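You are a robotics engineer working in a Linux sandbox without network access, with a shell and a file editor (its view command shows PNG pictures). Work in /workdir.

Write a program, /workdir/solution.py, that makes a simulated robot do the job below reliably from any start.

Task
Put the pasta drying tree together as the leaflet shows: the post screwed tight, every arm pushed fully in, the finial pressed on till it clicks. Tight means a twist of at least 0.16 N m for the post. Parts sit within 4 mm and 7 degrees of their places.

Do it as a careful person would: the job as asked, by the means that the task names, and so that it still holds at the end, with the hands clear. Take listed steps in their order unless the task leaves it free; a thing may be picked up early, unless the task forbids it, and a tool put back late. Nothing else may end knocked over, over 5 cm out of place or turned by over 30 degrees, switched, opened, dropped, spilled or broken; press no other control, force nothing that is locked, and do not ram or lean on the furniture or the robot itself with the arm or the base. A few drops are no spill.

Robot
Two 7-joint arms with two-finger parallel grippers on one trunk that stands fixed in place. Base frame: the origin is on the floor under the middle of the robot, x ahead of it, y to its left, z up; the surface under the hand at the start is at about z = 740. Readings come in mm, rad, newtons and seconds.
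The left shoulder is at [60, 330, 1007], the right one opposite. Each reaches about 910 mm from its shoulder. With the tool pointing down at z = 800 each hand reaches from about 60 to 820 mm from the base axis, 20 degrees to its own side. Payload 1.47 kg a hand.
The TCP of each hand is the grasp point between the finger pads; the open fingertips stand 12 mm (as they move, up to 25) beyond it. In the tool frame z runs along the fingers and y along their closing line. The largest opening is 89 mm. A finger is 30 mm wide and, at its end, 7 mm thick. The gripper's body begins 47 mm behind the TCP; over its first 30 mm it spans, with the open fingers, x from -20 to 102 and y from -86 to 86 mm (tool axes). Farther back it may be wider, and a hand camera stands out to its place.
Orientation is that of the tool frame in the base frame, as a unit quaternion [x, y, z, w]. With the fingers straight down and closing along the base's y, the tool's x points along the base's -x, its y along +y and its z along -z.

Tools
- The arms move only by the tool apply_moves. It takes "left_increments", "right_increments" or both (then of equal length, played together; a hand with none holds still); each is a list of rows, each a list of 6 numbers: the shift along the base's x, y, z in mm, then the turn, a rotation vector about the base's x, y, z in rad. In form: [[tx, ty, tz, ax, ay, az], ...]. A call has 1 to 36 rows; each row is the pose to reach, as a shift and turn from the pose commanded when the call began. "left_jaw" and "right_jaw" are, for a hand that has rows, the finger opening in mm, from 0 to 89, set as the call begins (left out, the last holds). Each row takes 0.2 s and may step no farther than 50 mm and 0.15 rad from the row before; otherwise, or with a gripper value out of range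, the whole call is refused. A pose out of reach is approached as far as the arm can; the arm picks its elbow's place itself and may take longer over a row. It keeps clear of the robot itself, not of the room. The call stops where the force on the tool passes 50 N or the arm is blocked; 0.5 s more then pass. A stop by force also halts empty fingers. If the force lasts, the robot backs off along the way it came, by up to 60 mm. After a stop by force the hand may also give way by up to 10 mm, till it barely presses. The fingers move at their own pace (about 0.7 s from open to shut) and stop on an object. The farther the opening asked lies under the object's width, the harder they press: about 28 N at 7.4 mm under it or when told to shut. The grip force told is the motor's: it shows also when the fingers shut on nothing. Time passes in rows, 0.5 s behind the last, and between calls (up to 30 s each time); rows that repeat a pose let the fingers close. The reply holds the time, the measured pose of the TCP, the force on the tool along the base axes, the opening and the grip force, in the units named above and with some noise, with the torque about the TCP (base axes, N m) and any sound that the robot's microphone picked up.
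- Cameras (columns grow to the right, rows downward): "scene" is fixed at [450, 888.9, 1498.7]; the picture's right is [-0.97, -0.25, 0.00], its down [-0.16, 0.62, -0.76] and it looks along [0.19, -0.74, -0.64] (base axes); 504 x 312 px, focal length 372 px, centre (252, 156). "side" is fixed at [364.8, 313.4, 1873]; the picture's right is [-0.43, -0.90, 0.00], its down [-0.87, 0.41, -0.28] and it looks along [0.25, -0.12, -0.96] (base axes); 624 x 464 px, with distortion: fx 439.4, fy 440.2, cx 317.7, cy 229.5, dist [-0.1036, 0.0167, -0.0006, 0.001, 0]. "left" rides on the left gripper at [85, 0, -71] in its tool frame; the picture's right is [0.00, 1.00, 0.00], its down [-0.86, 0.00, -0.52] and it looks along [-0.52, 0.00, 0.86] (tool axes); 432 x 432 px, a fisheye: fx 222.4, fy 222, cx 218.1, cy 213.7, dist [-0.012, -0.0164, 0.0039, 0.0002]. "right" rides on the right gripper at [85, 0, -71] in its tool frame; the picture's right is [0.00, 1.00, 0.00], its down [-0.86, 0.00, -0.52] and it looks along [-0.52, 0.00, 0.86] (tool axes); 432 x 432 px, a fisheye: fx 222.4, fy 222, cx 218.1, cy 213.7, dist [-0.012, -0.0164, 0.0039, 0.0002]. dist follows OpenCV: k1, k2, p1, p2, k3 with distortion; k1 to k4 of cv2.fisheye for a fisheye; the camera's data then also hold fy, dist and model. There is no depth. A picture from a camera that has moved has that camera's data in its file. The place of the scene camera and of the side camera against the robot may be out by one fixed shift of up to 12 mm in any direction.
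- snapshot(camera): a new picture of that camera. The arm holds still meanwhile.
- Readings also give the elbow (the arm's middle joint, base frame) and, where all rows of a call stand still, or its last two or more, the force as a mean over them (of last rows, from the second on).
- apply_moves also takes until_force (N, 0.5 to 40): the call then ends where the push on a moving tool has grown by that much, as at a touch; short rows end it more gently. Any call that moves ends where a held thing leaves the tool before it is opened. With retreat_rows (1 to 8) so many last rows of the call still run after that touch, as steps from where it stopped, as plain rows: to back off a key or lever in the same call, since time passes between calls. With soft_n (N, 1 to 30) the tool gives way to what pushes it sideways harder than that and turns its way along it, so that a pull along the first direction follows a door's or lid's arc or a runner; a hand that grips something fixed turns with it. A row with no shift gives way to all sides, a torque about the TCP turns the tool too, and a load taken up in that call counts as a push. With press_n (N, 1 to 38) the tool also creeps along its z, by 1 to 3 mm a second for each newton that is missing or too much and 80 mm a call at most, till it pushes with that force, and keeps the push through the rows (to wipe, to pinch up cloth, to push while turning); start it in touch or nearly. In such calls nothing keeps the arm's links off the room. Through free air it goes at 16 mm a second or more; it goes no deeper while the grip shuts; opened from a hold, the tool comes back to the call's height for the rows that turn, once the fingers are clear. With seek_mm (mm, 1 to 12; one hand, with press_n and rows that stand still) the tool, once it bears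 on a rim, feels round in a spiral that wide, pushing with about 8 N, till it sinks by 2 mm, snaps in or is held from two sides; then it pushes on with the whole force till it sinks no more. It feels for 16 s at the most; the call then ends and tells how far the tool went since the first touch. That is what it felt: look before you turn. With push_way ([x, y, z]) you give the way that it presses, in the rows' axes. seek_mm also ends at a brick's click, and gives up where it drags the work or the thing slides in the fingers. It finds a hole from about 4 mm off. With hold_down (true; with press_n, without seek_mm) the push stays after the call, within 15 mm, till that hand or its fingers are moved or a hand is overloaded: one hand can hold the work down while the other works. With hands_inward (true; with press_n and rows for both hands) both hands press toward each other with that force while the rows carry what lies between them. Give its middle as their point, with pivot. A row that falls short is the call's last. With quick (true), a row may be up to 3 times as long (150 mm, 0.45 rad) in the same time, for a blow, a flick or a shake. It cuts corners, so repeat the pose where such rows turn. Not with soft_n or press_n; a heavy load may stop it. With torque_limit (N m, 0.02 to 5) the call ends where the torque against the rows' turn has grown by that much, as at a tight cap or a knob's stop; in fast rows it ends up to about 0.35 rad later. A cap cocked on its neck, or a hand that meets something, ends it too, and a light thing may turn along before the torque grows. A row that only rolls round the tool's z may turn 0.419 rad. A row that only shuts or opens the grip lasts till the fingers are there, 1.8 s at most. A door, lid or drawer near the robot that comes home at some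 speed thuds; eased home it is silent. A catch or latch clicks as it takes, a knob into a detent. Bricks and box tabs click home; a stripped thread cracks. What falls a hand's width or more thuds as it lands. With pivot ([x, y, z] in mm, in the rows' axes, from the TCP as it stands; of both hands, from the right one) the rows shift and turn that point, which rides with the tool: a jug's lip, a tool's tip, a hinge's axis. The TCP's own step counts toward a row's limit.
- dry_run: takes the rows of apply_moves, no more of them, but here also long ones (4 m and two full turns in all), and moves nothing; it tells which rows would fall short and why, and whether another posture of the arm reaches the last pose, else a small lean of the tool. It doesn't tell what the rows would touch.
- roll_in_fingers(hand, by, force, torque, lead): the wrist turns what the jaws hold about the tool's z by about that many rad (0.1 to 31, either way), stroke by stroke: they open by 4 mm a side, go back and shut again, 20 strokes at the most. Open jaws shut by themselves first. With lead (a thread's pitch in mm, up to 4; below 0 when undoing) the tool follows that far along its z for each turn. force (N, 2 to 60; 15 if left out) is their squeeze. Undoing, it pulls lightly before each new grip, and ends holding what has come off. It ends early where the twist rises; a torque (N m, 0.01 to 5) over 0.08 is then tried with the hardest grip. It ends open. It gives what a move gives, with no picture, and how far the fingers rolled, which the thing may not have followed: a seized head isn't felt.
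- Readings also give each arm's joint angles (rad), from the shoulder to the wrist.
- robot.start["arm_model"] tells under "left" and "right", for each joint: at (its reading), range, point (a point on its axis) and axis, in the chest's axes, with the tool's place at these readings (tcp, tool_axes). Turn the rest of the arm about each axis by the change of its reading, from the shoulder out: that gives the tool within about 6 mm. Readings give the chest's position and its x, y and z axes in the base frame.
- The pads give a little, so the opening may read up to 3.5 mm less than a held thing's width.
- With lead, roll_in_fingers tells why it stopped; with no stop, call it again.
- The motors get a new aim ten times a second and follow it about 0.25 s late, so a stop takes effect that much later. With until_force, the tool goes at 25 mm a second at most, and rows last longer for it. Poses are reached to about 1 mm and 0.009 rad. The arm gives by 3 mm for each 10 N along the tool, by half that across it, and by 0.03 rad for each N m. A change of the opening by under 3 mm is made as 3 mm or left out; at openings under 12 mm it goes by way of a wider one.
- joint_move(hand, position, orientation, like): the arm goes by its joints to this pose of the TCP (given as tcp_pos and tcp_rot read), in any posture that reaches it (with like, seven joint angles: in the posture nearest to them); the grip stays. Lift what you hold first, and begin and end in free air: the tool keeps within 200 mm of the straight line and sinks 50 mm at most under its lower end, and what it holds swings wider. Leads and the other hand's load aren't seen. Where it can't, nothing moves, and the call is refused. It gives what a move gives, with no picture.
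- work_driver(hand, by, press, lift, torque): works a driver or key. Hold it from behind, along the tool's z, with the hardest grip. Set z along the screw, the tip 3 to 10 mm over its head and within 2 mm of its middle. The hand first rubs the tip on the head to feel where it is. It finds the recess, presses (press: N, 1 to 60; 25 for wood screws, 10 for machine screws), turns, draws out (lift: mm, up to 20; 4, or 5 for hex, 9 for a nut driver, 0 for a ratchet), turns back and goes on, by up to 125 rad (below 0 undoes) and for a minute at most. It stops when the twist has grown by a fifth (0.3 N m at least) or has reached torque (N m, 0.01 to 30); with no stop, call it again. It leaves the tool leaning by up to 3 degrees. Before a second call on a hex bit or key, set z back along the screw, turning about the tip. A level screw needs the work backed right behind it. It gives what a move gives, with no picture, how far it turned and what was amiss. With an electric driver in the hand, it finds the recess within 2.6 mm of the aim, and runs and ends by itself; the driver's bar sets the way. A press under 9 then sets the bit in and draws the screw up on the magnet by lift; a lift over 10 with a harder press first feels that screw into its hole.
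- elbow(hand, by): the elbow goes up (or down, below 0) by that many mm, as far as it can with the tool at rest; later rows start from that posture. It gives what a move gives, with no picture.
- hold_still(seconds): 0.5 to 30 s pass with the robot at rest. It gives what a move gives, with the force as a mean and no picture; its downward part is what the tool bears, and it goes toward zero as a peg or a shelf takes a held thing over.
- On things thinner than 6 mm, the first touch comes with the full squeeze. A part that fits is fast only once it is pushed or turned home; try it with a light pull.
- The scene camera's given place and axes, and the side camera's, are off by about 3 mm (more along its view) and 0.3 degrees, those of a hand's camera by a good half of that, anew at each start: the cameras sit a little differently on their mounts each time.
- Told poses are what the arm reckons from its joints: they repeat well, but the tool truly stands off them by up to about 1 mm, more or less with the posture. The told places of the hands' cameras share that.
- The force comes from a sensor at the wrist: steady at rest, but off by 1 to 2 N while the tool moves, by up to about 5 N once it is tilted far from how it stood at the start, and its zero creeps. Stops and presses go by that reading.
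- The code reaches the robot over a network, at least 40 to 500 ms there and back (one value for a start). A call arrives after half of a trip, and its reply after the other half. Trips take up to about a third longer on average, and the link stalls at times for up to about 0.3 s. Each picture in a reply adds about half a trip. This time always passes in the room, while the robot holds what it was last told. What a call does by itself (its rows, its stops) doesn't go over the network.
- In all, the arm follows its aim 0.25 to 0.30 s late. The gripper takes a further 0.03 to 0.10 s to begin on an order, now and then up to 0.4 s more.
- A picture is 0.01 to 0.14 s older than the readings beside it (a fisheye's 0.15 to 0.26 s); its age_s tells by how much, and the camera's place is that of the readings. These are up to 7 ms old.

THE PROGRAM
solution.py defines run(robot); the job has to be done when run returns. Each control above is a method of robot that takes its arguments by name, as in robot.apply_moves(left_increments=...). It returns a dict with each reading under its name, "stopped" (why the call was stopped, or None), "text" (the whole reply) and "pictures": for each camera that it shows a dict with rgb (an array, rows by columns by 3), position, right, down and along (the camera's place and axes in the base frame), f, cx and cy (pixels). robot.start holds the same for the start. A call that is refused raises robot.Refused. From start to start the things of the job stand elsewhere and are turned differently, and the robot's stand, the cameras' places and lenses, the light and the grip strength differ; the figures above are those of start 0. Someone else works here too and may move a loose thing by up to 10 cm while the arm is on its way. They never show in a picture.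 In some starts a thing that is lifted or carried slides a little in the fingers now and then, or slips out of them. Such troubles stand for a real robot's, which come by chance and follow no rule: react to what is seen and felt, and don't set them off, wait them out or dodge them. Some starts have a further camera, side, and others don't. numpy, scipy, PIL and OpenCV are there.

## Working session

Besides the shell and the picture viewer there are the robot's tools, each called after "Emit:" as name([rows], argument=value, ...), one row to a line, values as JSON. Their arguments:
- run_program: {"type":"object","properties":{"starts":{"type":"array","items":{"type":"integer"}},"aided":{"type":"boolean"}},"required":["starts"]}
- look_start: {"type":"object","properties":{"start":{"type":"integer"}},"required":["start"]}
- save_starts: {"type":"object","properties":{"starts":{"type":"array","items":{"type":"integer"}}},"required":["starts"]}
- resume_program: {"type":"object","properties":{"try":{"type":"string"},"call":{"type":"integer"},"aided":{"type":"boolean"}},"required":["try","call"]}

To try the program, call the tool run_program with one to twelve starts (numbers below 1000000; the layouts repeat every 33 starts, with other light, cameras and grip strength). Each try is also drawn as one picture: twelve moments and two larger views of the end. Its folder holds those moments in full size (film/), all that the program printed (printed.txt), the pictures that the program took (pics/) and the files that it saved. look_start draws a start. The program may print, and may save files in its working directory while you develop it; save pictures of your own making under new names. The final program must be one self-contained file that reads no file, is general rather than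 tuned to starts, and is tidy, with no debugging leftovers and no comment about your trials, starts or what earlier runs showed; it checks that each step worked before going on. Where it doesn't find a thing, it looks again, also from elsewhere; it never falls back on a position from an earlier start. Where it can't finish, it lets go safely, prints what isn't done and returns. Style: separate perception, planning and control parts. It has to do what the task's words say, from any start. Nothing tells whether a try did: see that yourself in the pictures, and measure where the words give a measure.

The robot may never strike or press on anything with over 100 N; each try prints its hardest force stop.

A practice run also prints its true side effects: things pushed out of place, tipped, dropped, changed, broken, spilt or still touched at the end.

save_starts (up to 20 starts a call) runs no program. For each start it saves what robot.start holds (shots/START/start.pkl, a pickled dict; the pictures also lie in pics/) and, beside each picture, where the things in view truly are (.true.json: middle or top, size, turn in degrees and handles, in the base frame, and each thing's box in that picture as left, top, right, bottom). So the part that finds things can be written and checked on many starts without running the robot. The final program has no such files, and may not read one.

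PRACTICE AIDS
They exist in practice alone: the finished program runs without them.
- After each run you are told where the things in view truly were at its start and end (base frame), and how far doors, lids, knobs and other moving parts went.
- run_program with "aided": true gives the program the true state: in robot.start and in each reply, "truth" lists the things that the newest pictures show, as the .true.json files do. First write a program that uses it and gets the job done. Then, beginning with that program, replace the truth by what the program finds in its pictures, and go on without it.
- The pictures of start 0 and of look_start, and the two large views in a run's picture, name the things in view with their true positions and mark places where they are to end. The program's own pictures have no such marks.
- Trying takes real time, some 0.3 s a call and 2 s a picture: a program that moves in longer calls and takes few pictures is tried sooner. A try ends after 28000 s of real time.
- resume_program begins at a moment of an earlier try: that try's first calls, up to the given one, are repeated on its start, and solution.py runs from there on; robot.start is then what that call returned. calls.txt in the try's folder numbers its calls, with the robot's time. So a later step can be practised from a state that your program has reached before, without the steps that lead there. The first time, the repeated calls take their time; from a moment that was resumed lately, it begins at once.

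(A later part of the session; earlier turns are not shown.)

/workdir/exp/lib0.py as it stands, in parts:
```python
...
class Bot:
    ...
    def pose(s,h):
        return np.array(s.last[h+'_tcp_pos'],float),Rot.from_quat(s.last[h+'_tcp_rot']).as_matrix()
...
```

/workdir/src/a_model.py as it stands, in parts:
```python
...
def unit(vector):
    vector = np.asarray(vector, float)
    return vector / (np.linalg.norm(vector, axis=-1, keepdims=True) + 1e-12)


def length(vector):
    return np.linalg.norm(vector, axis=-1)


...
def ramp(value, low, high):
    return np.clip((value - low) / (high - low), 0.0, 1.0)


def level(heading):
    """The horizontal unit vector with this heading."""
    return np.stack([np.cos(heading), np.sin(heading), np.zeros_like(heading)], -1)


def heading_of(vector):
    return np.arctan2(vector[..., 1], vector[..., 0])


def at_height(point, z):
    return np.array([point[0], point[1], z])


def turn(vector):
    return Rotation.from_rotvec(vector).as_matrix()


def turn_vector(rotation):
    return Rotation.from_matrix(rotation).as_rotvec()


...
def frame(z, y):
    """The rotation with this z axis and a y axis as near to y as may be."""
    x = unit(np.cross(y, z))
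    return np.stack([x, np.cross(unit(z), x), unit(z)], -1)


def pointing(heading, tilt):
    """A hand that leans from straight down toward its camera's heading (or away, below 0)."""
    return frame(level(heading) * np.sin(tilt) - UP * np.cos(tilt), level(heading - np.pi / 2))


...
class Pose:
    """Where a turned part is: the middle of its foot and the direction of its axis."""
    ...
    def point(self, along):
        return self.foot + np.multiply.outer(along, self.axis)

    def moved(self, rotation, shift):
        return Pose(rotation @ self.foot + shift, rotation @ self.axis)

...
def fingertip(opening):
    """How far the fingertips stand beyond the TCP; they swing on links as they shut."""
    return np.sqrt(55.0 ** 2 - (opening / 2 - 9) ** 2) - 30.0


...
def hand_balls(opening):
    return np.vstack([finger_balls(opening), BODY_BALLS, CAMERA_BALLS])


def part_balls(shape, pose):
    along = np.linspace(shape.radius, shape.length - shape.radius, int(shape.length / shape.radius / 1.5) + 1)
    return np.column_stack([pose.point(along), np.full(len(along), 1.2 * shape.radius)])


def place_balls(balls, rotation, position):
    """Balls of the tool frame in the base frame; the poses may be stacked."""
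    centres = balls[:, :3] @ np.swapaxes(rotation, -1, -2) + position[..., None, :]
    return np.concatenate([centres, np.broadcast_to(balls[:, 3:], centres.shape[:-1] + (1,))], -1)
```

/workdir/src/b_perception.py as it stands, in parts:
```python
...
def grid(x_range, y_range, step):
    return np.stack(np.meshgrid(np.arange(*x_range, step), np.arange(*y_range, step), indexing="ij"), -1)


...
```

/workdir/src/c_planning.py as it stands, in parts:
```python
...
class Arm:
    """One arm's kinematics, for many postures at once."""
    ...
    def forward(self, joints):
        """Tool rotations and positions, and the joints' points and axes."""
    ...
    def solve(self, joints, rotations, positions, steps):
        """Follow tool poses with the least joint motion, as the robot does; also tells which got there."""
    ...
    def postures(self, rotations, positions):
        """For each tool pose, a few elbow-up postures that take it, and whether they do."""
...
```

```bash
cd /workdir; cat >> src/c_planning.py <<'E'
@dataclass(frozen=True, eq=False)
class Solid:
    """A box (three half sizes) or a cylinder about its z (radius, half length), with the room it needs."""
    centre: np.ndarray
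    rotation: np.ndarray
    half: tuple
    room: float

    def gap(self, balls):
        local = (balls[..., :3] - self.centre) @ self.rotation
        if len(self.half) == 2:
            local = np.stack([length(local[..., :2]), local[..., 2]], -1)
        over = np.abs(local) - self.half
        return length(np.maximum(over, 0)) + np.minimum(over.max(-1), 0) - balls[..., 3] - self.room


@dataclass(eq=False)
class Part:
    shape: Shape
    pose: Pose = None               # None while its place is not known
    state: str = "loose"            # or "held", or "fitted"
    hole: int = None                # of a fitted arm

    @property
    def middle(self):
        return self.pose.point(self.shape.length / 2)

    def solids(self, room):
        rotation = frame(self.pose.axis, Y if self.pose.upright else UP)
        return [Solid(self.pose.point((piece[0, 0] + piece[-1, 0]) / 2), rotation,
                      (piece[:, 1].max(), (piece[-1, 0] - piece[0, 0]) / 2), room)
                for piece in self.shape.pieces]


class World:
    """What is known of the table and the things on it."""

    def __init__(self):
        self.front, self.wall, self.slope = 300.0, 950.0, 0.0
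        self.leaflet = None
        self.base, self.post, self.head, self.finial = (Part(shape) for shape in (BASE, POST, HEAD, FINIAL))
        self.arms = []
        self.slots = []             # poses of arms on the rests, also of those taken since
        self.hole_heading = None    # of the lowest hole in the fitted head

    def parts(self, *states):
        return [part for part in [self.base, self.post, self.head, self.finial] + self.arms
                if part.state in states and part.pose is not None]

    def on_axis(self, z):
        return at_height(self.base.pose.foot, z)

    def place_tree(self, middle):
        """Put the base here, and with it all that is fitted to it."""
        self.base.pose = Pose(at_height(middle, TABLE), UP)
        for part, z in ((self.post, BASE_TOP), (self.head, SHOULDER), (self.finial, HEAD_TOP)):
            if part.state == "fitted":
                part.pose = Pose(self.on_axis(z), UP)
        for arm in self.arms:
            if arm.state == "fitted":
                outward = level(self.hole_heading + HOLE_ANGLES[arm.hole])
                arm.pose = Pose(self.on_axis(SHOULDER + HOLE_HEIGHTS[arm.hole]) + ARM_START * outward, outward)

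    def inside_table(self, spots):
        """How far spots are from the table's front edge and from the wall."""
        x = spots[..., 0] - self.slope * spots[..., 1]
        return np.minimum(x - self.front, self.wall - x)

    def rests(self):
        solids = []
        for slot in self.slots:
            rotation, middle = frame(UP, np.cross(UP, slot.axis)), slot.point(DOWEL.length / 2)
            solids.append(Solid(at_height(middle, TABLE), rotation, (56, 24, 5), 0.5))
            solids += [Solid(at_height(middle + side * slot.axis, TABLE), rotation, (7, 24, 21), 1.5)
                       for side in (-56, 56)]
        return solids

    def furniture(self):
        solids = [Solid(np.array([self.wall + 500, 0, TABLE]), turn(-np.arctan(self.slope) * UP),
                        (500, 2000, 2000), 25)]
        if self.leaflet is not None:
            edge, heading = self.leaflet
            rise = LEAFLET_LEAN * level(heading) + LEAFLET_HEIGHT * UP
            rotation = frame(rise, level(heading + np.pi / 2))
            solids.append(Solid(edge + rise / 2 + 50 * rotation[:, 0], rotation,
                                (50, LEAFLET_WIDTH / 2, length(rise) / 2), 10))
        return solids

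    def space(self, other_arm, near=(), without=()):
        """What a hand must keep clear of; it may come close to the parts in near."""
        close = [Solid(TABLE * UP - 500 * UP, np.eye(3), (3000, 3000, 500), 1)] + self.rests()
        wary = self.furniture()
        for part in self.parts("loose", "fitted"):
            if part in near or (part.shape is DOWEL and part.state == "loose"):
                close += [] if part in without else part.solids(1 if part in near else 2.5)
            elif part not in without:
                wary += part.solids(5)
        return Space(close, wary, other_arm)


class Space:
    """Solids that may be passed closely, and solids and the other arm, which are better given a wide berth."""

    def __init__(self, close, wary, other_arm):
        self.close, self.wary, self.other_arm = close, wary, other_arm

    def gaps(self, balls):
        """The least gap of each set of balls to anything, and to the things to be wary of."""
        flat = balls.reshape(-1, 4)
        to_arm = (cdist(flat[:, :3], self.other_arm[:, :3]) - self.other_arm[:, 3]).min(1) - flat[:, 3] - 12
        wary = np.minimum(self.least_gap(self.wary, flat), to_arm).reshape(balls.shape[:-1]).min(-1)
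        return np.minimum(wary, self.least_gap(self.close, flat).reshape(balls.shape[:-1]).min(-1)), wary

    @staticmethod
    def least_gap(solids, balls, far=60.0):
        least = np.full(len(balls), far)
        for solid in solids:
            near = length(balls[:, :3] - solid.centre) - balls[:, 3] < length(solid.half) + solid.room + far
            least[near] = np.minimum(least[near], solid.gap(balls[near]))
        return least


@dataclass(frozen=True, eq=False)
class Path:
    """Tool poses to go through in order, and the posture in which to begin."""
    cost: float
    index: int
    rotations: np.ndarray
    positions: np.ndarray
    joints: np.ndarray


def choose_path(arm, now, space, tool_balls, rotations, positions, costs):
    """The best of many ways through tool poses (ways, poses, ...) that is in reach and clear, or None."""
    if rotations.ndim == 3:
        rotations = np.repeat(rotations[:, None], positions.shape[1], 1)
    index = np.flatnonzero(length(positions - 247 * rotations[..., 2] - arm.shoulder).max(1) < 715)
    if not len(index):
        return None
    gaps, berths = space.gaps(place_balls(tool_balls, rotations[index], positions[index]))
    costs = (costs[index] + ramp(berths.min(1), 30, 0))[gaps.min(1) > 0]
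    index = index[gaps.min(1) > 0]
    if not len(index):
        return None
    first, reached = arm.postures(rotations[index, 0], positions[index, 0])
    index, costs, first = (np.repeat(index, 3)[reached.ravel()], np.repeat(costs, 3)[reached.ravel()],
                           first[reached])
    joints, strain = first, np.zeros(len(first))
    for step in range(positions.shape[1]):
        if len(index):
            joints, reached = arm.solve(joints, rotations[index, step], positions[index, step], 10)
            gaps, berths = space.gaps(arm.balls(joints, tool_balls[:0]))
            strain = np.maximum(strain, arm.strain(joints) + ramp(berths, 40, 0))
            keep = reached & (gaps > 0) & np.isfinite(strain)
            index, costs, first, joints, strain = (a[keep] for a in (index, costs, first, joints, strain))
    if not len(index):
        return None
    costs = costs + strain + 0.06 * np.abs(first - now).sum(1)
    best = costs.argmin()
    return Path(costs[best], index[best], rotations[index[best]], positions[index[best]], first[best])


def plan_travel(arm, start, goal, space, tool_balls, floor, home, rng):
    """Postures that lead from one posture to another in straight, clear joint moves, or None.

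    The hand stays over the floor height, or over the lower of its two ends.
    """
    ends = np.array([start, goal])
    end_balls = arm.balls(ends, tool_balls)
    end_gaps = space.gaps(end_balls)[0]
    floor = min(floor, (end_balls[..., 2] - end_balls[..., 3]).min()) - 20

    def clear(a, b):
        joints = np.linspace(a, b, int(np.abs(b - a) @ (40, 40, 30, 30, 20, 20, 8)) + 3)
        balls = arm.balls(joints, tool_balls)
        needed = np.minimum(25, (end_gaps - 3 + 50 * cdist(joints, ends)).min(1))
        return (space.gaps(balls)[0] > needed).all() and (balls[..., 2] - balls[..., 3]).min() > floor

    if clear(start, goal):
        return split_travel(arm, [start, goal])
    blends = start + np.multiply.outer(np.linspace(0, 1, 5), goal - start)
    rotations, positions = arm.forward(blends)[:2]
    inward = unit((arm.shoulder - positions) * (1, 1, 0))
    nodes = [ends, [home], blends[rng.integers(5, size=30)] + rng.normal(0, 0.35, (30, 7))]
    for up, back in ((70, 0), (60, 70), (160, 60), (160, 170), (280, 150)):
        joints, reached = arm.solve(blends, rotations, positions + up * UP + back * inward, 12)
        nodes.append(joints[reached])
    nodes = np.vstack(nodes)
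    usable = (space.gaps(arm.balls(nodes, tool_balls))[0] > 20) & np.isfinite(arm.strain(nodes))
    nodes = np.vstack([ends, nodes[2:][usable[2:]]])
    costs = cdist(nodes, nodes, "chebyshev") + 0.3 * cdist(nodes, nodes) + 0.5
    queue, reached = [(0.0, 0.0, [0])], set()
    while queue:
        _, cost, route = heapq.heappop(queue)
        if route[-1] in reached or (len(route) > 1 and not clear(*nodes[route[-2:]])):
            continue
        if route[-1] == 1:
            return split_travel(arm, nodes[route])
        reached.add(route[-1])
        for node in set(range(len(nodes))) - reached:
            so_far = cost + costs[route[-1], node]
            heapq.heappush(queue, (so_far + costs[node, 1] * (node != 1), so_far, route + [node]))
    return None


def split_travel(arm, postures):
    """The same joint path in pieces that each keep near a straight line, as a joint move must."""
    pieces = []
    for a, b in zip(postures[:-1], postures[1:]):
        track = arm.forward(np.linspace(a, b, 15))[1]
        stray = length(track - np.linspace(track[0], track[-1], 15)).max()
        if stray > 130 or track[:, 2].min() < track[[0, -1], 2].min() - 30:
            pieces += split_travel(arm, [a, (a + b) / 2, b])
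        else:
            pieces.append(b)
    return pieces


@dataclass(frozen=True)
class Hold:
    """A way to take a part between the pads."""
    along: float        # where on its axis
    width: float        # how thick it is there
    opening: float      # of the jaws on the way in
    tilt: float         # of the hand, in degrees
    drop: float         # how far the pads' lowest corner is under that place
    sense: int = 0      # of a lying part: whether the camera is toward its top (1) or its foot (-1)
    skew: float = 0.0   # of the jaws against a lying part, which turns as they shut
    cost: float = 0.0

    def pad_point(self):
        """The point of the tool that goes onto the part's axis."""
        sine, cosine = abs(np.sin(np.radians(self.tilt))), np.cos(np.radians(self.tilt))
        inward = min(FINGER_WIDTH / 2, self.drop / (2 * sine + 1e-9))
        return np.array([np.sign(self.tilt) * (inward - FINGER_WIDTH / 2), 0,
                         fingertip(self.width) - (self.drop - inward * sine) / cosine])

    def in_hand(self):
        """The part's pose in the tool frame, once it is held."""
        rotation = pointing(0.0, np.radians(self.tilt))
        axis = rotation.T @ (self.sense * X if self.sense else UP)
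        return Pose(self.pad_point() - self.along * axis, axis)

    def tool_poses(self, pose):
        """The rotations and positions of the tool that give this hold, and what each costs."""
        if self.sense:
            rolls = np.radians([0, -8, 8, -16, 16, -24, 24])
            plain = pointing(heading_of(self.sense * pose.axis), np.radians(self.tilt))
            rotations = turn(self.skew * UP) @ turn(np.outer(rolls, pose.axis)) @ plain
            costs = 3 * np.abs(rolls)
        else:
            rotations = pointing(np.radians(np.arange(0, 360, 15.0))[:, None].ravel(), np.radians(self.tilt))
            costs = np.zeros(len(rotations))
        return rotations, pose.point(self.along) - rotations @ self.pad_point(), costs + self.cost


def holds_for(part, purpose):
    """Ways to take a part as it stands or lies, cheapest first: to "fit" it or only to "shift" it."""
    shape, holds = part.shape, []
    if shape is BASE:
        holds = [Hold(36, 8, 30, tilt, 7.5, cost=abs(tilt) / 30) for tilt in (0, 12, 24, -15)]
    elif shape is DOWEL and purpose == "fit":
        holds = [Hold(80 - 26 * sense, 12, 28, tilt, drop, sense, cost=abs(tilt - 45) / 20 + (11 - drop) / 4)
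                 for tilt in (45, 35, 55) for drop in (11, 8) for sense in (1, -1)]
    elif shape is DOWEL:
        drop = 9 if part.middle[2] > REST_HEIGHT - 4 > part.middle[2] - 8 else 3.5
        holds = [Hold(80 + off, 12, 28, tilt, drop, sense, cost=abs(tilt) / 15 + abs(off) / 30)
                 for tilt in (0, 10, -10, 25) for off in (0, -25, 25, -68, 68) for sense in (1, -1)]
    elif part.pose.upright:
        along, width = {POST: (102, 42), HEAD: (144, 42), FINIAL: (20, 32)}[shape]
        drop = 14 if shape is HEAD else 11
        holds = [Hold(along, width, width + 24, tilt, drop, cost=abs(tilt - 5) / 45)
                 for tilt in (0, 15, -15, 30, 45, -35, 58)]
    else:
        along, width = {POST: (55, 36), HEAD: (95, 42), FINIAL: (20, 32)}[shape]
        drops = (11,) if shape is FINIAL else (15, 10)
        if purpose == "fit":
            holds = [Hold(along, width, width + 26, tilt, drop, -int(np.sign(tilt)),
                          cost=abs(tilt - 45) / 60 + (drops[0] - drop) / 8)
                     for tilt in (45, 32, 58, -22) for drop in drops]
        else:
            holds = [Hold(along, width, 86 if skew else width + 26, tilt, drop, sense, skew,
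                          cost=tilt / 60 + (drops[0] - drop) / 8 + 2 * abs(skew))
                     for tilt in (0, 25, 45, 60) for drop in drops for sense in (1, -1)
                     for skew in (0, -0.3, 0.3, -0.55, 0.55)]
    return sorted(holds, key=lambda hold: hold.cost)


def way_back(rotations):
    """The direction in which a hand leaves a grasp: in the plane of its pads, between up and backward."""
    closing = rotations[..., 1]
    return unit(unit(UP - closing * closing[..., 2:]) - rotations[..., 2])


def tool_pose(in_hand, pose, closing):
    """The tool's rotation and position that give a held part this pose, its jaws along closing."""
    rotation = frame(pose.axis, closing) @ frame(in_hand.axis, Y).T
    return rotation, pose.foot - rotation @ in_hand.foot


def approach(rotations, positions, backs, rise):
    """Ways down to tool poses from points that much higher, back along these directions."""
    fractions = np.array([1, 0.5, 0.2, 0])[:, None]
    return rotations, positions[:, None] + fractions * (rise * backs / backs[..., 2:])[..., None, :]


def plan_site(world, shoulders):
    """Where the base should stand so that both hands reach over it, and the parts in its way there."""
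    start = world.base.pose.foot[:2]
    sites = np.vstack([start, grid((380, 680), (-220, 221), 10.0).reshape(-1, 2)])
    reach = cdist(sites, shoulders[:, :2]).max(1)
    overhang = np.maximum(BASE.radius + 5 - world.inside_table(sites), 0)
    shift = length(sites - start)
    costs = ((np.maximum(reach - 585, 0) / 22) ** 2 + overhang / 6 + 2 * ramp(sites[:, 0], 470, 400)
             + 1.2 * (shift > 0) + shift / 400 + 100 * (reach > 636) + 100 * (overhang > 45))
    track = start + np.linspace(0, 1, 16)[:, None, None] * (sites - start)
    discs = np.concatenate([track, np.broadcast_to((TABLE + 15, BASE.radius), track.shape)], -1)

    def gaps(solids):
        return np.min([solid.gap(discs) for solid in solids], 0)

    def hits(solids):
        gap = gaps(solids)
        return gap.min(0) < np.minimum(10, gap[0] - 1)

    arms = [solid for arm in world.arms if arm.state == "loose" for solid in arm.solids(0)]
    costs += 100 * hits(world.furniture() + world.rests() + arms)
    if arms:
        costs += 2 * ramp(gaps(arms)[-1], 70, 0)
    blocked = {part: hits(part.solids(0)) for part in world.parts("loose") if part.shape in (POST, HEAD, FINIAL)}
    if world.finial in blocked:
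        blocked[world.finial] |= length(sites - world.finial.middle[:2]) < 150
    best = np.argmin(costs + 2.5 * sum(blocked.values()))
    return at_height(sites[best], TABLE), [part for part in blocked if blocked[part][best]], costs[best] < 100


def free_spots(world, part, shoulder, keep_clear, count=14):
    """Places on the table where a part can be put down and taken up again, and what each costs."""
    spots = grid((300, 800), (-440, 441), 20.0).reshape(-1, 2)
    size = part.shape.radius if part.pose.upright else part.shape.length / 2
    balls = np.column_stack([spots, np.full(len(spots), TABLE + 15), np.full(len(spots), size)])
    solids = world.furniture() + world.rests() + [
        solid for other in world.parts("loose", "fitted") if other is not part for solid in other.solids(0)]
    gaps = np.min([solid.gap(balls) for solid in solids] + [world.inside_table(spots) - size - 10], 0)
    gaps = np.minimum(gaps, (cdist(spots, keep_clear[:, :2]) - keep_clear[:, 2]).min(1) - size + 20)
    costs = (length(spots - part.middle[:2]) / 500 + 1.5 * ramp(gaps, 70, 20)
             + 3 * ramp(length(spots - shoulder[:2]), 560, 760) + 100 * (gaps < 20))
    chosen = []
    for index in np.argsort(costs):
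        if costs[index] < 100 and len(chosen) < count and all(length(spots[index] - spots[chosen]) > 35):
            chosen.append(index)
    return spots[chosen], costs[chosen]


E
cat > src/d_control.py <<'E'
# =============================================================================
# Control
# =============================================================================

class Setback(Exception):
    """A step did not work out; it may be tried again."""


class Hand:
    """Moves one arm, and keeps track of what its gripper holds."""

    def __init__(self, robot, side, readings):
        self.robot, self.side, self.readings = robot, side, readings
        self.arm = Arm(robot.start, side)
        self.mount_error = np.zeros(3)
        self.part = self.in_hand = self.width = None
        self.way_out = []           # tool poses that lead back to free air; empty while it is there
        self.stays = False          # whether it has to stay put while the other hand works
        rotation = pointing(0.0, np.radians(31))
        position = np.array([390, 0.88 * self.arm.shoulder[1], 1250]) - rotation @ CAMERA_IN_TOOL
        self.lookout = self.arm.postures(rotation[None], position[None])[0][0, 0]

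    def reading(self, name):
        return np.array(self.readings[f"{self.side}_{name}"], float)

    position = property(lambda self: self.reading("tcp_pos"))
    rotation = property(lambda self: Rotation.from_quat(self.reading("tcp_rot")).as_matrix())
    joints = property(lambda self: self.reading("joint angles"))
    opening = property(lambda self: float(np.clip(self.reading("gripper_width"), 0, 89)))
    force = property(lambda self: self.reading("contact_force"))
    torque = property(lambda self: self.reading("ft_torque"))
    parked = property(lambda self: np.abs(self.joints - self.lookout).max() < 0.25)

    @property
    def held_pose(self):
        return self.in_hand.moved(self.rotation, self.position)

    def tool_balls(self):
        balls = hand_balls(self.opening)
        return np.vstack([balls, part_balls(self.part.shape, self.in_hand)]) if self.part else balls

    def balls(self):
        return self.arm.balls(self.joints[None], self.tool_balls())[0]

    def call(self, control, **arguments):
        reply = getattr(self.robot, control)(**arguments)
        self.readings.update(reply)
        if self.part and self.opening < self.width - 4.5:
            part, self.part = self.part, None
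            part.state, part.pose = "loose", None
            raise Setback(f"the {part.shape.name} slipped out of the fingers")
        return reply

    def run(self, rows, jaw=None, **options):
        arguments = {f"{self.side}_increments": np.asarray(rows, float).tolist(), **options}
        if jaw is not None:
            arguments[f"{self.side}_jaw"] = float(jaw)
        return self.call("apply_moves", **arguments)

    def move(self, rotation, position, pace=1.0, jaw=None):
        """Go straight to a pose, starting and ending gently."""
        step = np.append(position - self.position, turn_vector(rotation @ self.rotation.T))
        count = int(np.clip(np.ceil(1.5 * max(length(step[:3]) / 48, length(step[3:]) / 0.145) / pace), 1, 35))
        share = np.append(np.arange(1, count + 1) / count, 1)
        reply = self.run(np.outer(share ** 2 * (3 - 2 * share), step), jaw)
        if reply["stopped"] or length(position - self.position) > 12:
            raise Setback(f"the {self.side} hand was held up ({reply['stopped'] or 'out of reach'})")

    def settle(self, rotation, position, lever):
        """Go to a pose closely enough for a point this far from the TCP."""
        for _ in range(3):
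            self.move(rotation, position)
            error = position - self.position + (rotation - self.rotation) @ lever
            if length(error) < 0.35:
                break

    def shift(self, vector):
        self.run([np.append(vector, np.zeros(3))])

    def feel(self, vector, force, step=5.0, last=0.0):
        """Move until a touch, slowly over the last stretch; tells whether it touched."""
        distance = length(vector)
        brisk = max(distance - last, 0)
        stops = np.append(np.linspace(0, brisk, min(int(np.ceil(brisk / step)), 24) + 1)[1:],
                          np.linspace(brisk, distance, min(int(np.ceil(distance - brisk)), 11) + 1)[1:])
        rows = np.outer(np.append(stops, distance), np.append(unit(vector), np.zeros(3)))
        return bool(self.run(rows, until_force=force)["stopped"])

    def press(self, way, force, **options):
        return self.run(np.zeros((4, 6)), press_n=force, push_way=list(map(float, way)), **options)

    def roll(self, angle, step=0.4, **options):
        """Turn about the vertical through the TCP, with the tool pointing straight down."""
        count = int(np.clip(np.ceil(abs(angle) / step), 1, 35))
        return self.run(np.outer(np.append(np.arange(1, count + 1), count) * angle / count, np.append(0 * UP, UP)),
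                        **options)

    def roll_room(self, direction):
        """How far the wrist can still roll counterclockwise (1) or clockwise (-1), seen from above."""
        wrist = self.joints[6]
        room = wrist - self.arm.low[6] if direction * self.arm.roll_sign > 0 else self.arm.high[6] - wrist
        return room - 0.12

    def set_jaw(self, opening):
        if abs(self.opening - opening) >= 3:
            self.run(np.zeros((1, 6)), opening)

    def grip(self, width):
        """Shut the jaws; tells whether they stopped on something that wide."""
        self.run(np.zeros((1, 6)), 0)
        for _ in range(4):
            if self.opening < width + 1.5:
                break
            self.run(np.zeros((1, 6)))
        return width - 4 < self.opening < width + 2.5

    def release(self, opening):
        self.part = None
        self.set_jaw(opening)
        for _ in range(3):
            if self.opening < opening - 4:
                self.run(np.zeros((1, 6)), opening)

    def withdraw(self):
        """Go back to free air the way it came."""
        self.stays = False
        while self.way_out:
            self.move(*self.way_out.pop())

    def go_by_joints(self, joints):
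        rotation, position = (value[0] for value in self.arm.forward(joints[None])[:2])
        reply = self.call("joint_move", hand=self.side, position=position.tolist(), like=joints.tolist(),
                          orientation=Rotation.from_matrix(rotation).as_quat().tolist())
        if reply["stopped"]:
            raise Setback(f"the {self.side} arm was held up ({reply['stopped']})")

    def picture(self):
        return self.robot.snapshot(camera=self.side)["pictures"][self.side]


E
```

```text
(no output)
```

```bash
cd /workdir; ls -la . src dev exp; wc -l src/*; cat src/a_model.py
```

```text
.:
total 76
drwxr-xr-x 10 agent agent 4096 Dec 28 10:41 .
drwxr-xr-x 22 root  root  4096 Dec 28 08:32 ..
drwxr-xr-x  2 agent agent 4096 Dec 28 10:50 dev
drwxr-xr-x  2 agent agent 4096 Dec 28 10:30 exp
-rwxr-xr-x  1 agent agent   48 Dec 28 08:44 mk.sh
-rw-r--r--  1 agent agent  509 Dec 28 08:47 mont.py
drwxr-xr-x  2 agent agent 4096 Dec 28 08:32 pics
drwxr-xr-x 20 agent agent 4096 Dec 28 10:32 runs
drwxr-xr-x 35 agent agent 4096 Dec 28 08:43 shots
-rw-r--r--  1 agent agent 7658 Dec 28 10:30 solution.py
drwxr-xr-x  2 agent agent 4096 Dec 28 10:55 src
drwxr-xr-x  3 agent agent 4096 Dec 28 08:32 start0
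-rw-r--r--  1 agent agent  632 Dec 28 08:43 summ.py
-rw-r--r--  1 agent agent  416 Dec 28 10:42 t1.py
-rw-r--r--  1 agent agent 1064 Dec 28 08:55 t2.py
-rw-r--r--  1 agent agent  929 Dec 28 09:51 t3.py
drwxr-xr-x  2 agent agent 4096 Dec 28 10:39 v

dev:
total 36
drwxr-xr-x  2 agent agent 4096 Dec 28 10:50 .
drwxr-xr-x 10 agent agent 4096 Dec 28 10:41 ..
-rw-r--r--  1 agent agent 1409 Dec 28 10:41 colstat.py
-rw-r--r--  1 agent agent 2329 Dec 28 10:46 common.py
-rw-r--r--  1 agent agent 1081 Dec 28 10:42 prof.py
-rw-r--r--  1 agent agent 1017 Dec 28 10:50 t_balls.py
-rw-r--r--  1 agent agent 1033 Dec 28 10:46 t_find.py
-rw-r--r--  1 agent agent  783 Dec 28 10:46 t_fit.py
-rw-r--r--  1 agent agent  884 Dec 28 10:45 t_mount.py

exp:
total 80
drwxr-xr-x  2 agent agent 4096 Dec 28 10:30 .
drwxr-xr-x 10 agent agent 4096 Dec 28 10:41 ..
-rw-r--r--  1 agent agent 1836 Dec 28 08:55 cam.py
-rw-r--r--  1 agent agent 1018 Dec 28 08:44 e1.py
-rw-r--r--  1 agent agent  916 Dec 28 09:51 e10.py
-rw-r--r--  1 agent agent  747 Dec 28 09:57 e11.py
-rw-r--r--  1 agent agent  971 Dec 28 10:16 e12.py
-rw-r--r--  1 agent agent  456 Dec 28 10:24 e13.py
-rw-r--r--  1 agent agent  818 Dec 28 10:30 e14.py
-rw-r--r--  1 agent agent  977 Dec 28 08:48 e2.py
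-rw-r--r--  1 agent agent 1196 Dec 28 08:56 e3.py
-rw-r--r--  1 agent agent  444 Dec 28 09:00 e4.py
-rw-r--r--  1 agent agent  506 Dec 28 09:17 e5.py
-rw-r--r--  1 agent agent  920 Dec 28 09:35 e6.py
-rw-r--r--  1 agent agent  640 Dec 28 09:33 e7.py
-rw-r--r--  1 agent agent  472 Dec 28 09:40 e8.py
-rw-r--r--  1 agent agent 1067 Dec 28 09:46 e9.py
-rw-r--r--  1 agent agent 1232 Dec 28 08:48 kin.py
-rw-r--r--  1 agent agent 3016 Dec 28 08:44 lib0.py
-rw-r--r--  1 agent agent 2592 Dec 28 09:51 lib1.py

src:
total 72
drwxr-xr-x  2 agent agent  4096 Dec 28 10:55 .
drwxr-xr-x 10 agent agent  4096 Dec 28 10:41 ..
-rw-r--r--  1 agent agent  6390 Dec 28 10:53 a_model.py
-rw-r--r--  1 agent agent 20880 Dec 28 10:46 b_perception.py
-rw-r--r--  1 agent agent 22254 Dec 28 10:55 c_planning.py
-rw-r--r--  1 agent agent  6481 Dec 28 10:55 d_control.py
  176 src/a_model.py
  402 src/b_perception.py
  432 src/c_planning.py
  140 src/d_control.py
 1150 total
"""Assemble a wooden pasta drying tree with a two-armed robot.

The program has five parts: the model of the kit and the gripper, perception,
planning, control, and the job itself. Lengths are in mm, angles in rad, and
places in the robot's base frame unless a name says otherwise.
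"""
import heapq
import itertools
from dataclasses import dataclass

import cv2
import numpy as np
from scipy.spatial.distance import cdist
from scipy.spatial.transform import Rotation

# =============================================================================
# Model: geometry helpers, the kit and the gripper
# =============================================================================

X, Y, UP = np.eye(3)
SIDES = ("left", "right")


def unit(vector):
    vector = np.asarray(vector, float)
    return vector / (np.linalg.norm(vector, axis=-1, keepdims=True) + 1e-12)


def length(vector):
    return np.linalg.norm(vector, axis=-1)


def wrap(angle):
    return (angle + np.pi) % (2 * np.pi) - np.pi


def ramp(value, low, high):
    return np.clip((value - low) / (high - low), 0.0, 1.0)


def level(heading):
    """The horizontal unit vector with this heading."""
    return np.stack([np.cos(heading), np.sin(heading), np.zeros_like(heading)], -1)


def heading_of(vector):
    return np.arctan2(vector[..., 1], vector[..., 0])


def at_height(point, z):
    return np.array([point[0], point[1], z])


def turn(vector):
    return Rotation.from_rotvec(vector).as_matrix()


def turn_vector(rotation):
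    return Rotation.from_matrix(rotation).as_rotvec()


def turn_onto(start, goal):
    """The shortest rotation that takes one direction to another."""
    normal = np.cross(start, goal)
    return turn(unit(normal) * np.arctan2(length(normal), start @ goal))


def frame(z, y):
    """The rotation with this z axis and a y axis as near to y as may be."""
    x = unit(np.cross(y, z))
    return np.stack([x, np.cross(unit(z), x), unit(z)], -1)


def pointing(heading, tilt):
    """A hand that leans from straight down toward its camera's heading (or away, below 0)."""
    return frame(level(heading) * np.sin(tilt) - UP * np.cos(tilt), level(heading - np.pi / 2))


@dataclass(frozen=True, eq=False)
class Pose:
    """Where a turned part is: the middle of its foot and the direction of its axis."""
    foot: np.ndarray
    axis: np.ndarray

    def point(self, along):
        return self.foot + np.multiply.outer(along, self.axis)

    def moved(self, rotation, shift):
        return Pose(rotation @ self.foot + shift, rotation @ self.axis)

    def seen_from(self, rotation, origin):
        return Pose(rotation.T @ (self.foot - origin), rotation.T @ self.axis)

    @property
    def upright(self):
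        return self.axis[2] > 0.9


class Shape:
    """A turned part, made of convex pieces that are each a list of (height, radius)."""

    def __init__(self, name, colour, *pieces):
        self.name, self.colour = name, colour
        self.pieces = [np.array(piece, float) for piece in pieces]
        self.length, self.radius = np.vstack(self.pieces).max(0)

    def radius_at(self, along):
        return np.max([np.interp(along, *piece.T, left=0, right=0) for piece in self.pieces], 0)

    def clouds(self, pose):
        """For each piece, points whose convex hull it is."""
        angles = np.linspace(0, 2 * np.pi, 96 if self.radius > 50 else 48, endpoint=False)
        ring = level(angles) @ turn_onto(UP if pose.axis[2] > 0 else -UP, pose.axis).T
        return [np.vstack([pose.point(along) + radius * ring for along, radius in piece])
                for piece in self.pieces]


TABLE = 740.0
BASE = Shape("base", "pale", [(4, 95), (21, 95), (26, 89)])
POST = Shape("post", "pale", [(0, 21), (16, 21), (22, 18)], [(22, 18), (88, 18)],
             [(88, 18), (94, 21), (110, 21)], [(110, 11), (131, 11), (134, 8)])
HEAD = Shape("head", "dark", [(0, 21), (162, 21)], [(162, 5), (172, 5)])
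FINIAL = Shape("finial", "pale", [(0, 13), (5, 13)],
               [(20 - 16 * np.cos(a), 16 * np.sin(a)) for a in np.linspace(0.5, np.pi, 11)])
DOWEL = Shape("arm", "pale", [(0, 4.5), (1.5, 6), (158.5, 6), (160, 4.5)])

BASE_TOP = TABLE + 26
STUD_TOP = BASE_TOP + 12
SHOULDER = BASE_TOP + 110            # of the screwed-in post; the head stands on it
HEAD_TOP = SHOULDER + 162
THREAD_PITCH, THREAD_TURNS = 1.25, 4
HOLE_HEIGHTS = 35.0 + 15.7 * np.arange(8)           # over the head's foot
HOLE_ANGLES = np.radians(135.0) * np.arange(8)      # from the lowest hole
HOLE_RADIUS, HOLE_DEPTH = 6.5, 30.0
ARM_START = HEAD.radius - HOLE_DEPTH                # inner end of a fitted arm, from the axis
REST_HEIGHT = TABLE + 20                            # of an arm's axis on its rest
LEAFLET_WIDTH, LEAFLET_HEIGHT, LEAFLET_LEAN = 420.0, 265.0, 134.0

FINGER_WIDTH, FINGER_THICKNESS = 30.0, 7.0
CAMERA_IN_TOOL = np.array([85.0, 0.0, -71.0])


def fingertip(opening):
    """How far the fingertips stand beyond the TCP; they swing on links as they shut."""
    return np.sqrt(55.0 ** 2 - (opening / 2 - 9) ** 2) - 30.0


def finger_balls(opening):
    """Balls (x, y, z, radius) in the tool frame that cover the fingers and their links."""
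    y, z = opening / 2, fingertip(opening)
    one = [(x, y + 3.5, z - 3.5, 3.5) for x in (-12, -4, 4, 12)]
    one += [(x, y + 6, z - back, 6) for x in (-9.5, 0, 9.5) for back in (13, 23, 33)]
    one += [(0, y + 14, z - 46, 14), (0, y + 26, z - 61, 16), (0, y / 2 + 36, z / 2 - 76, 18)]
    return np.vstack([one, np.multiply(one, (1, -1, 1, 1))])


BODY_BALLS = np.array([(0, y, -64, 22) for y in (-36, -12, 12, 36)]
                      + [(0, -24, -102, 40), (0, 24, -102, 40), (0, 0, -145, 48)], float)
CAMERA_BALLS = np.array([(86, 0, -78, 23), (66, 0, -106, 14), (48, 0, -124, 14)], float)


def hand_balls(opening):
    return np.vstack([finger_balls(opening), BODY_BALLS, CAMERA_BALLS])


def part_balls(shape, pose):
    along = np.linspace(shape.radius, shape.length - shape.radius, int(shape.length / shape.radius / 1.5) + 1)
    return np.column_stack([pose.point(along), np.full(len(along), 1.2 * shape.radius)])


def place_balls(balls, rotation, position):
    """Balls of the tool frame in the base frame; the poses may be stacked."""
    centres = balls[:, :3] @ np.swapaxes(rotation, -1, -2) + position[..., None, :]
    return np.concatenate([centres, np.broadcast_to(balls[:, 3:], centres.shape[:-1] + (1,))], -1)
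```

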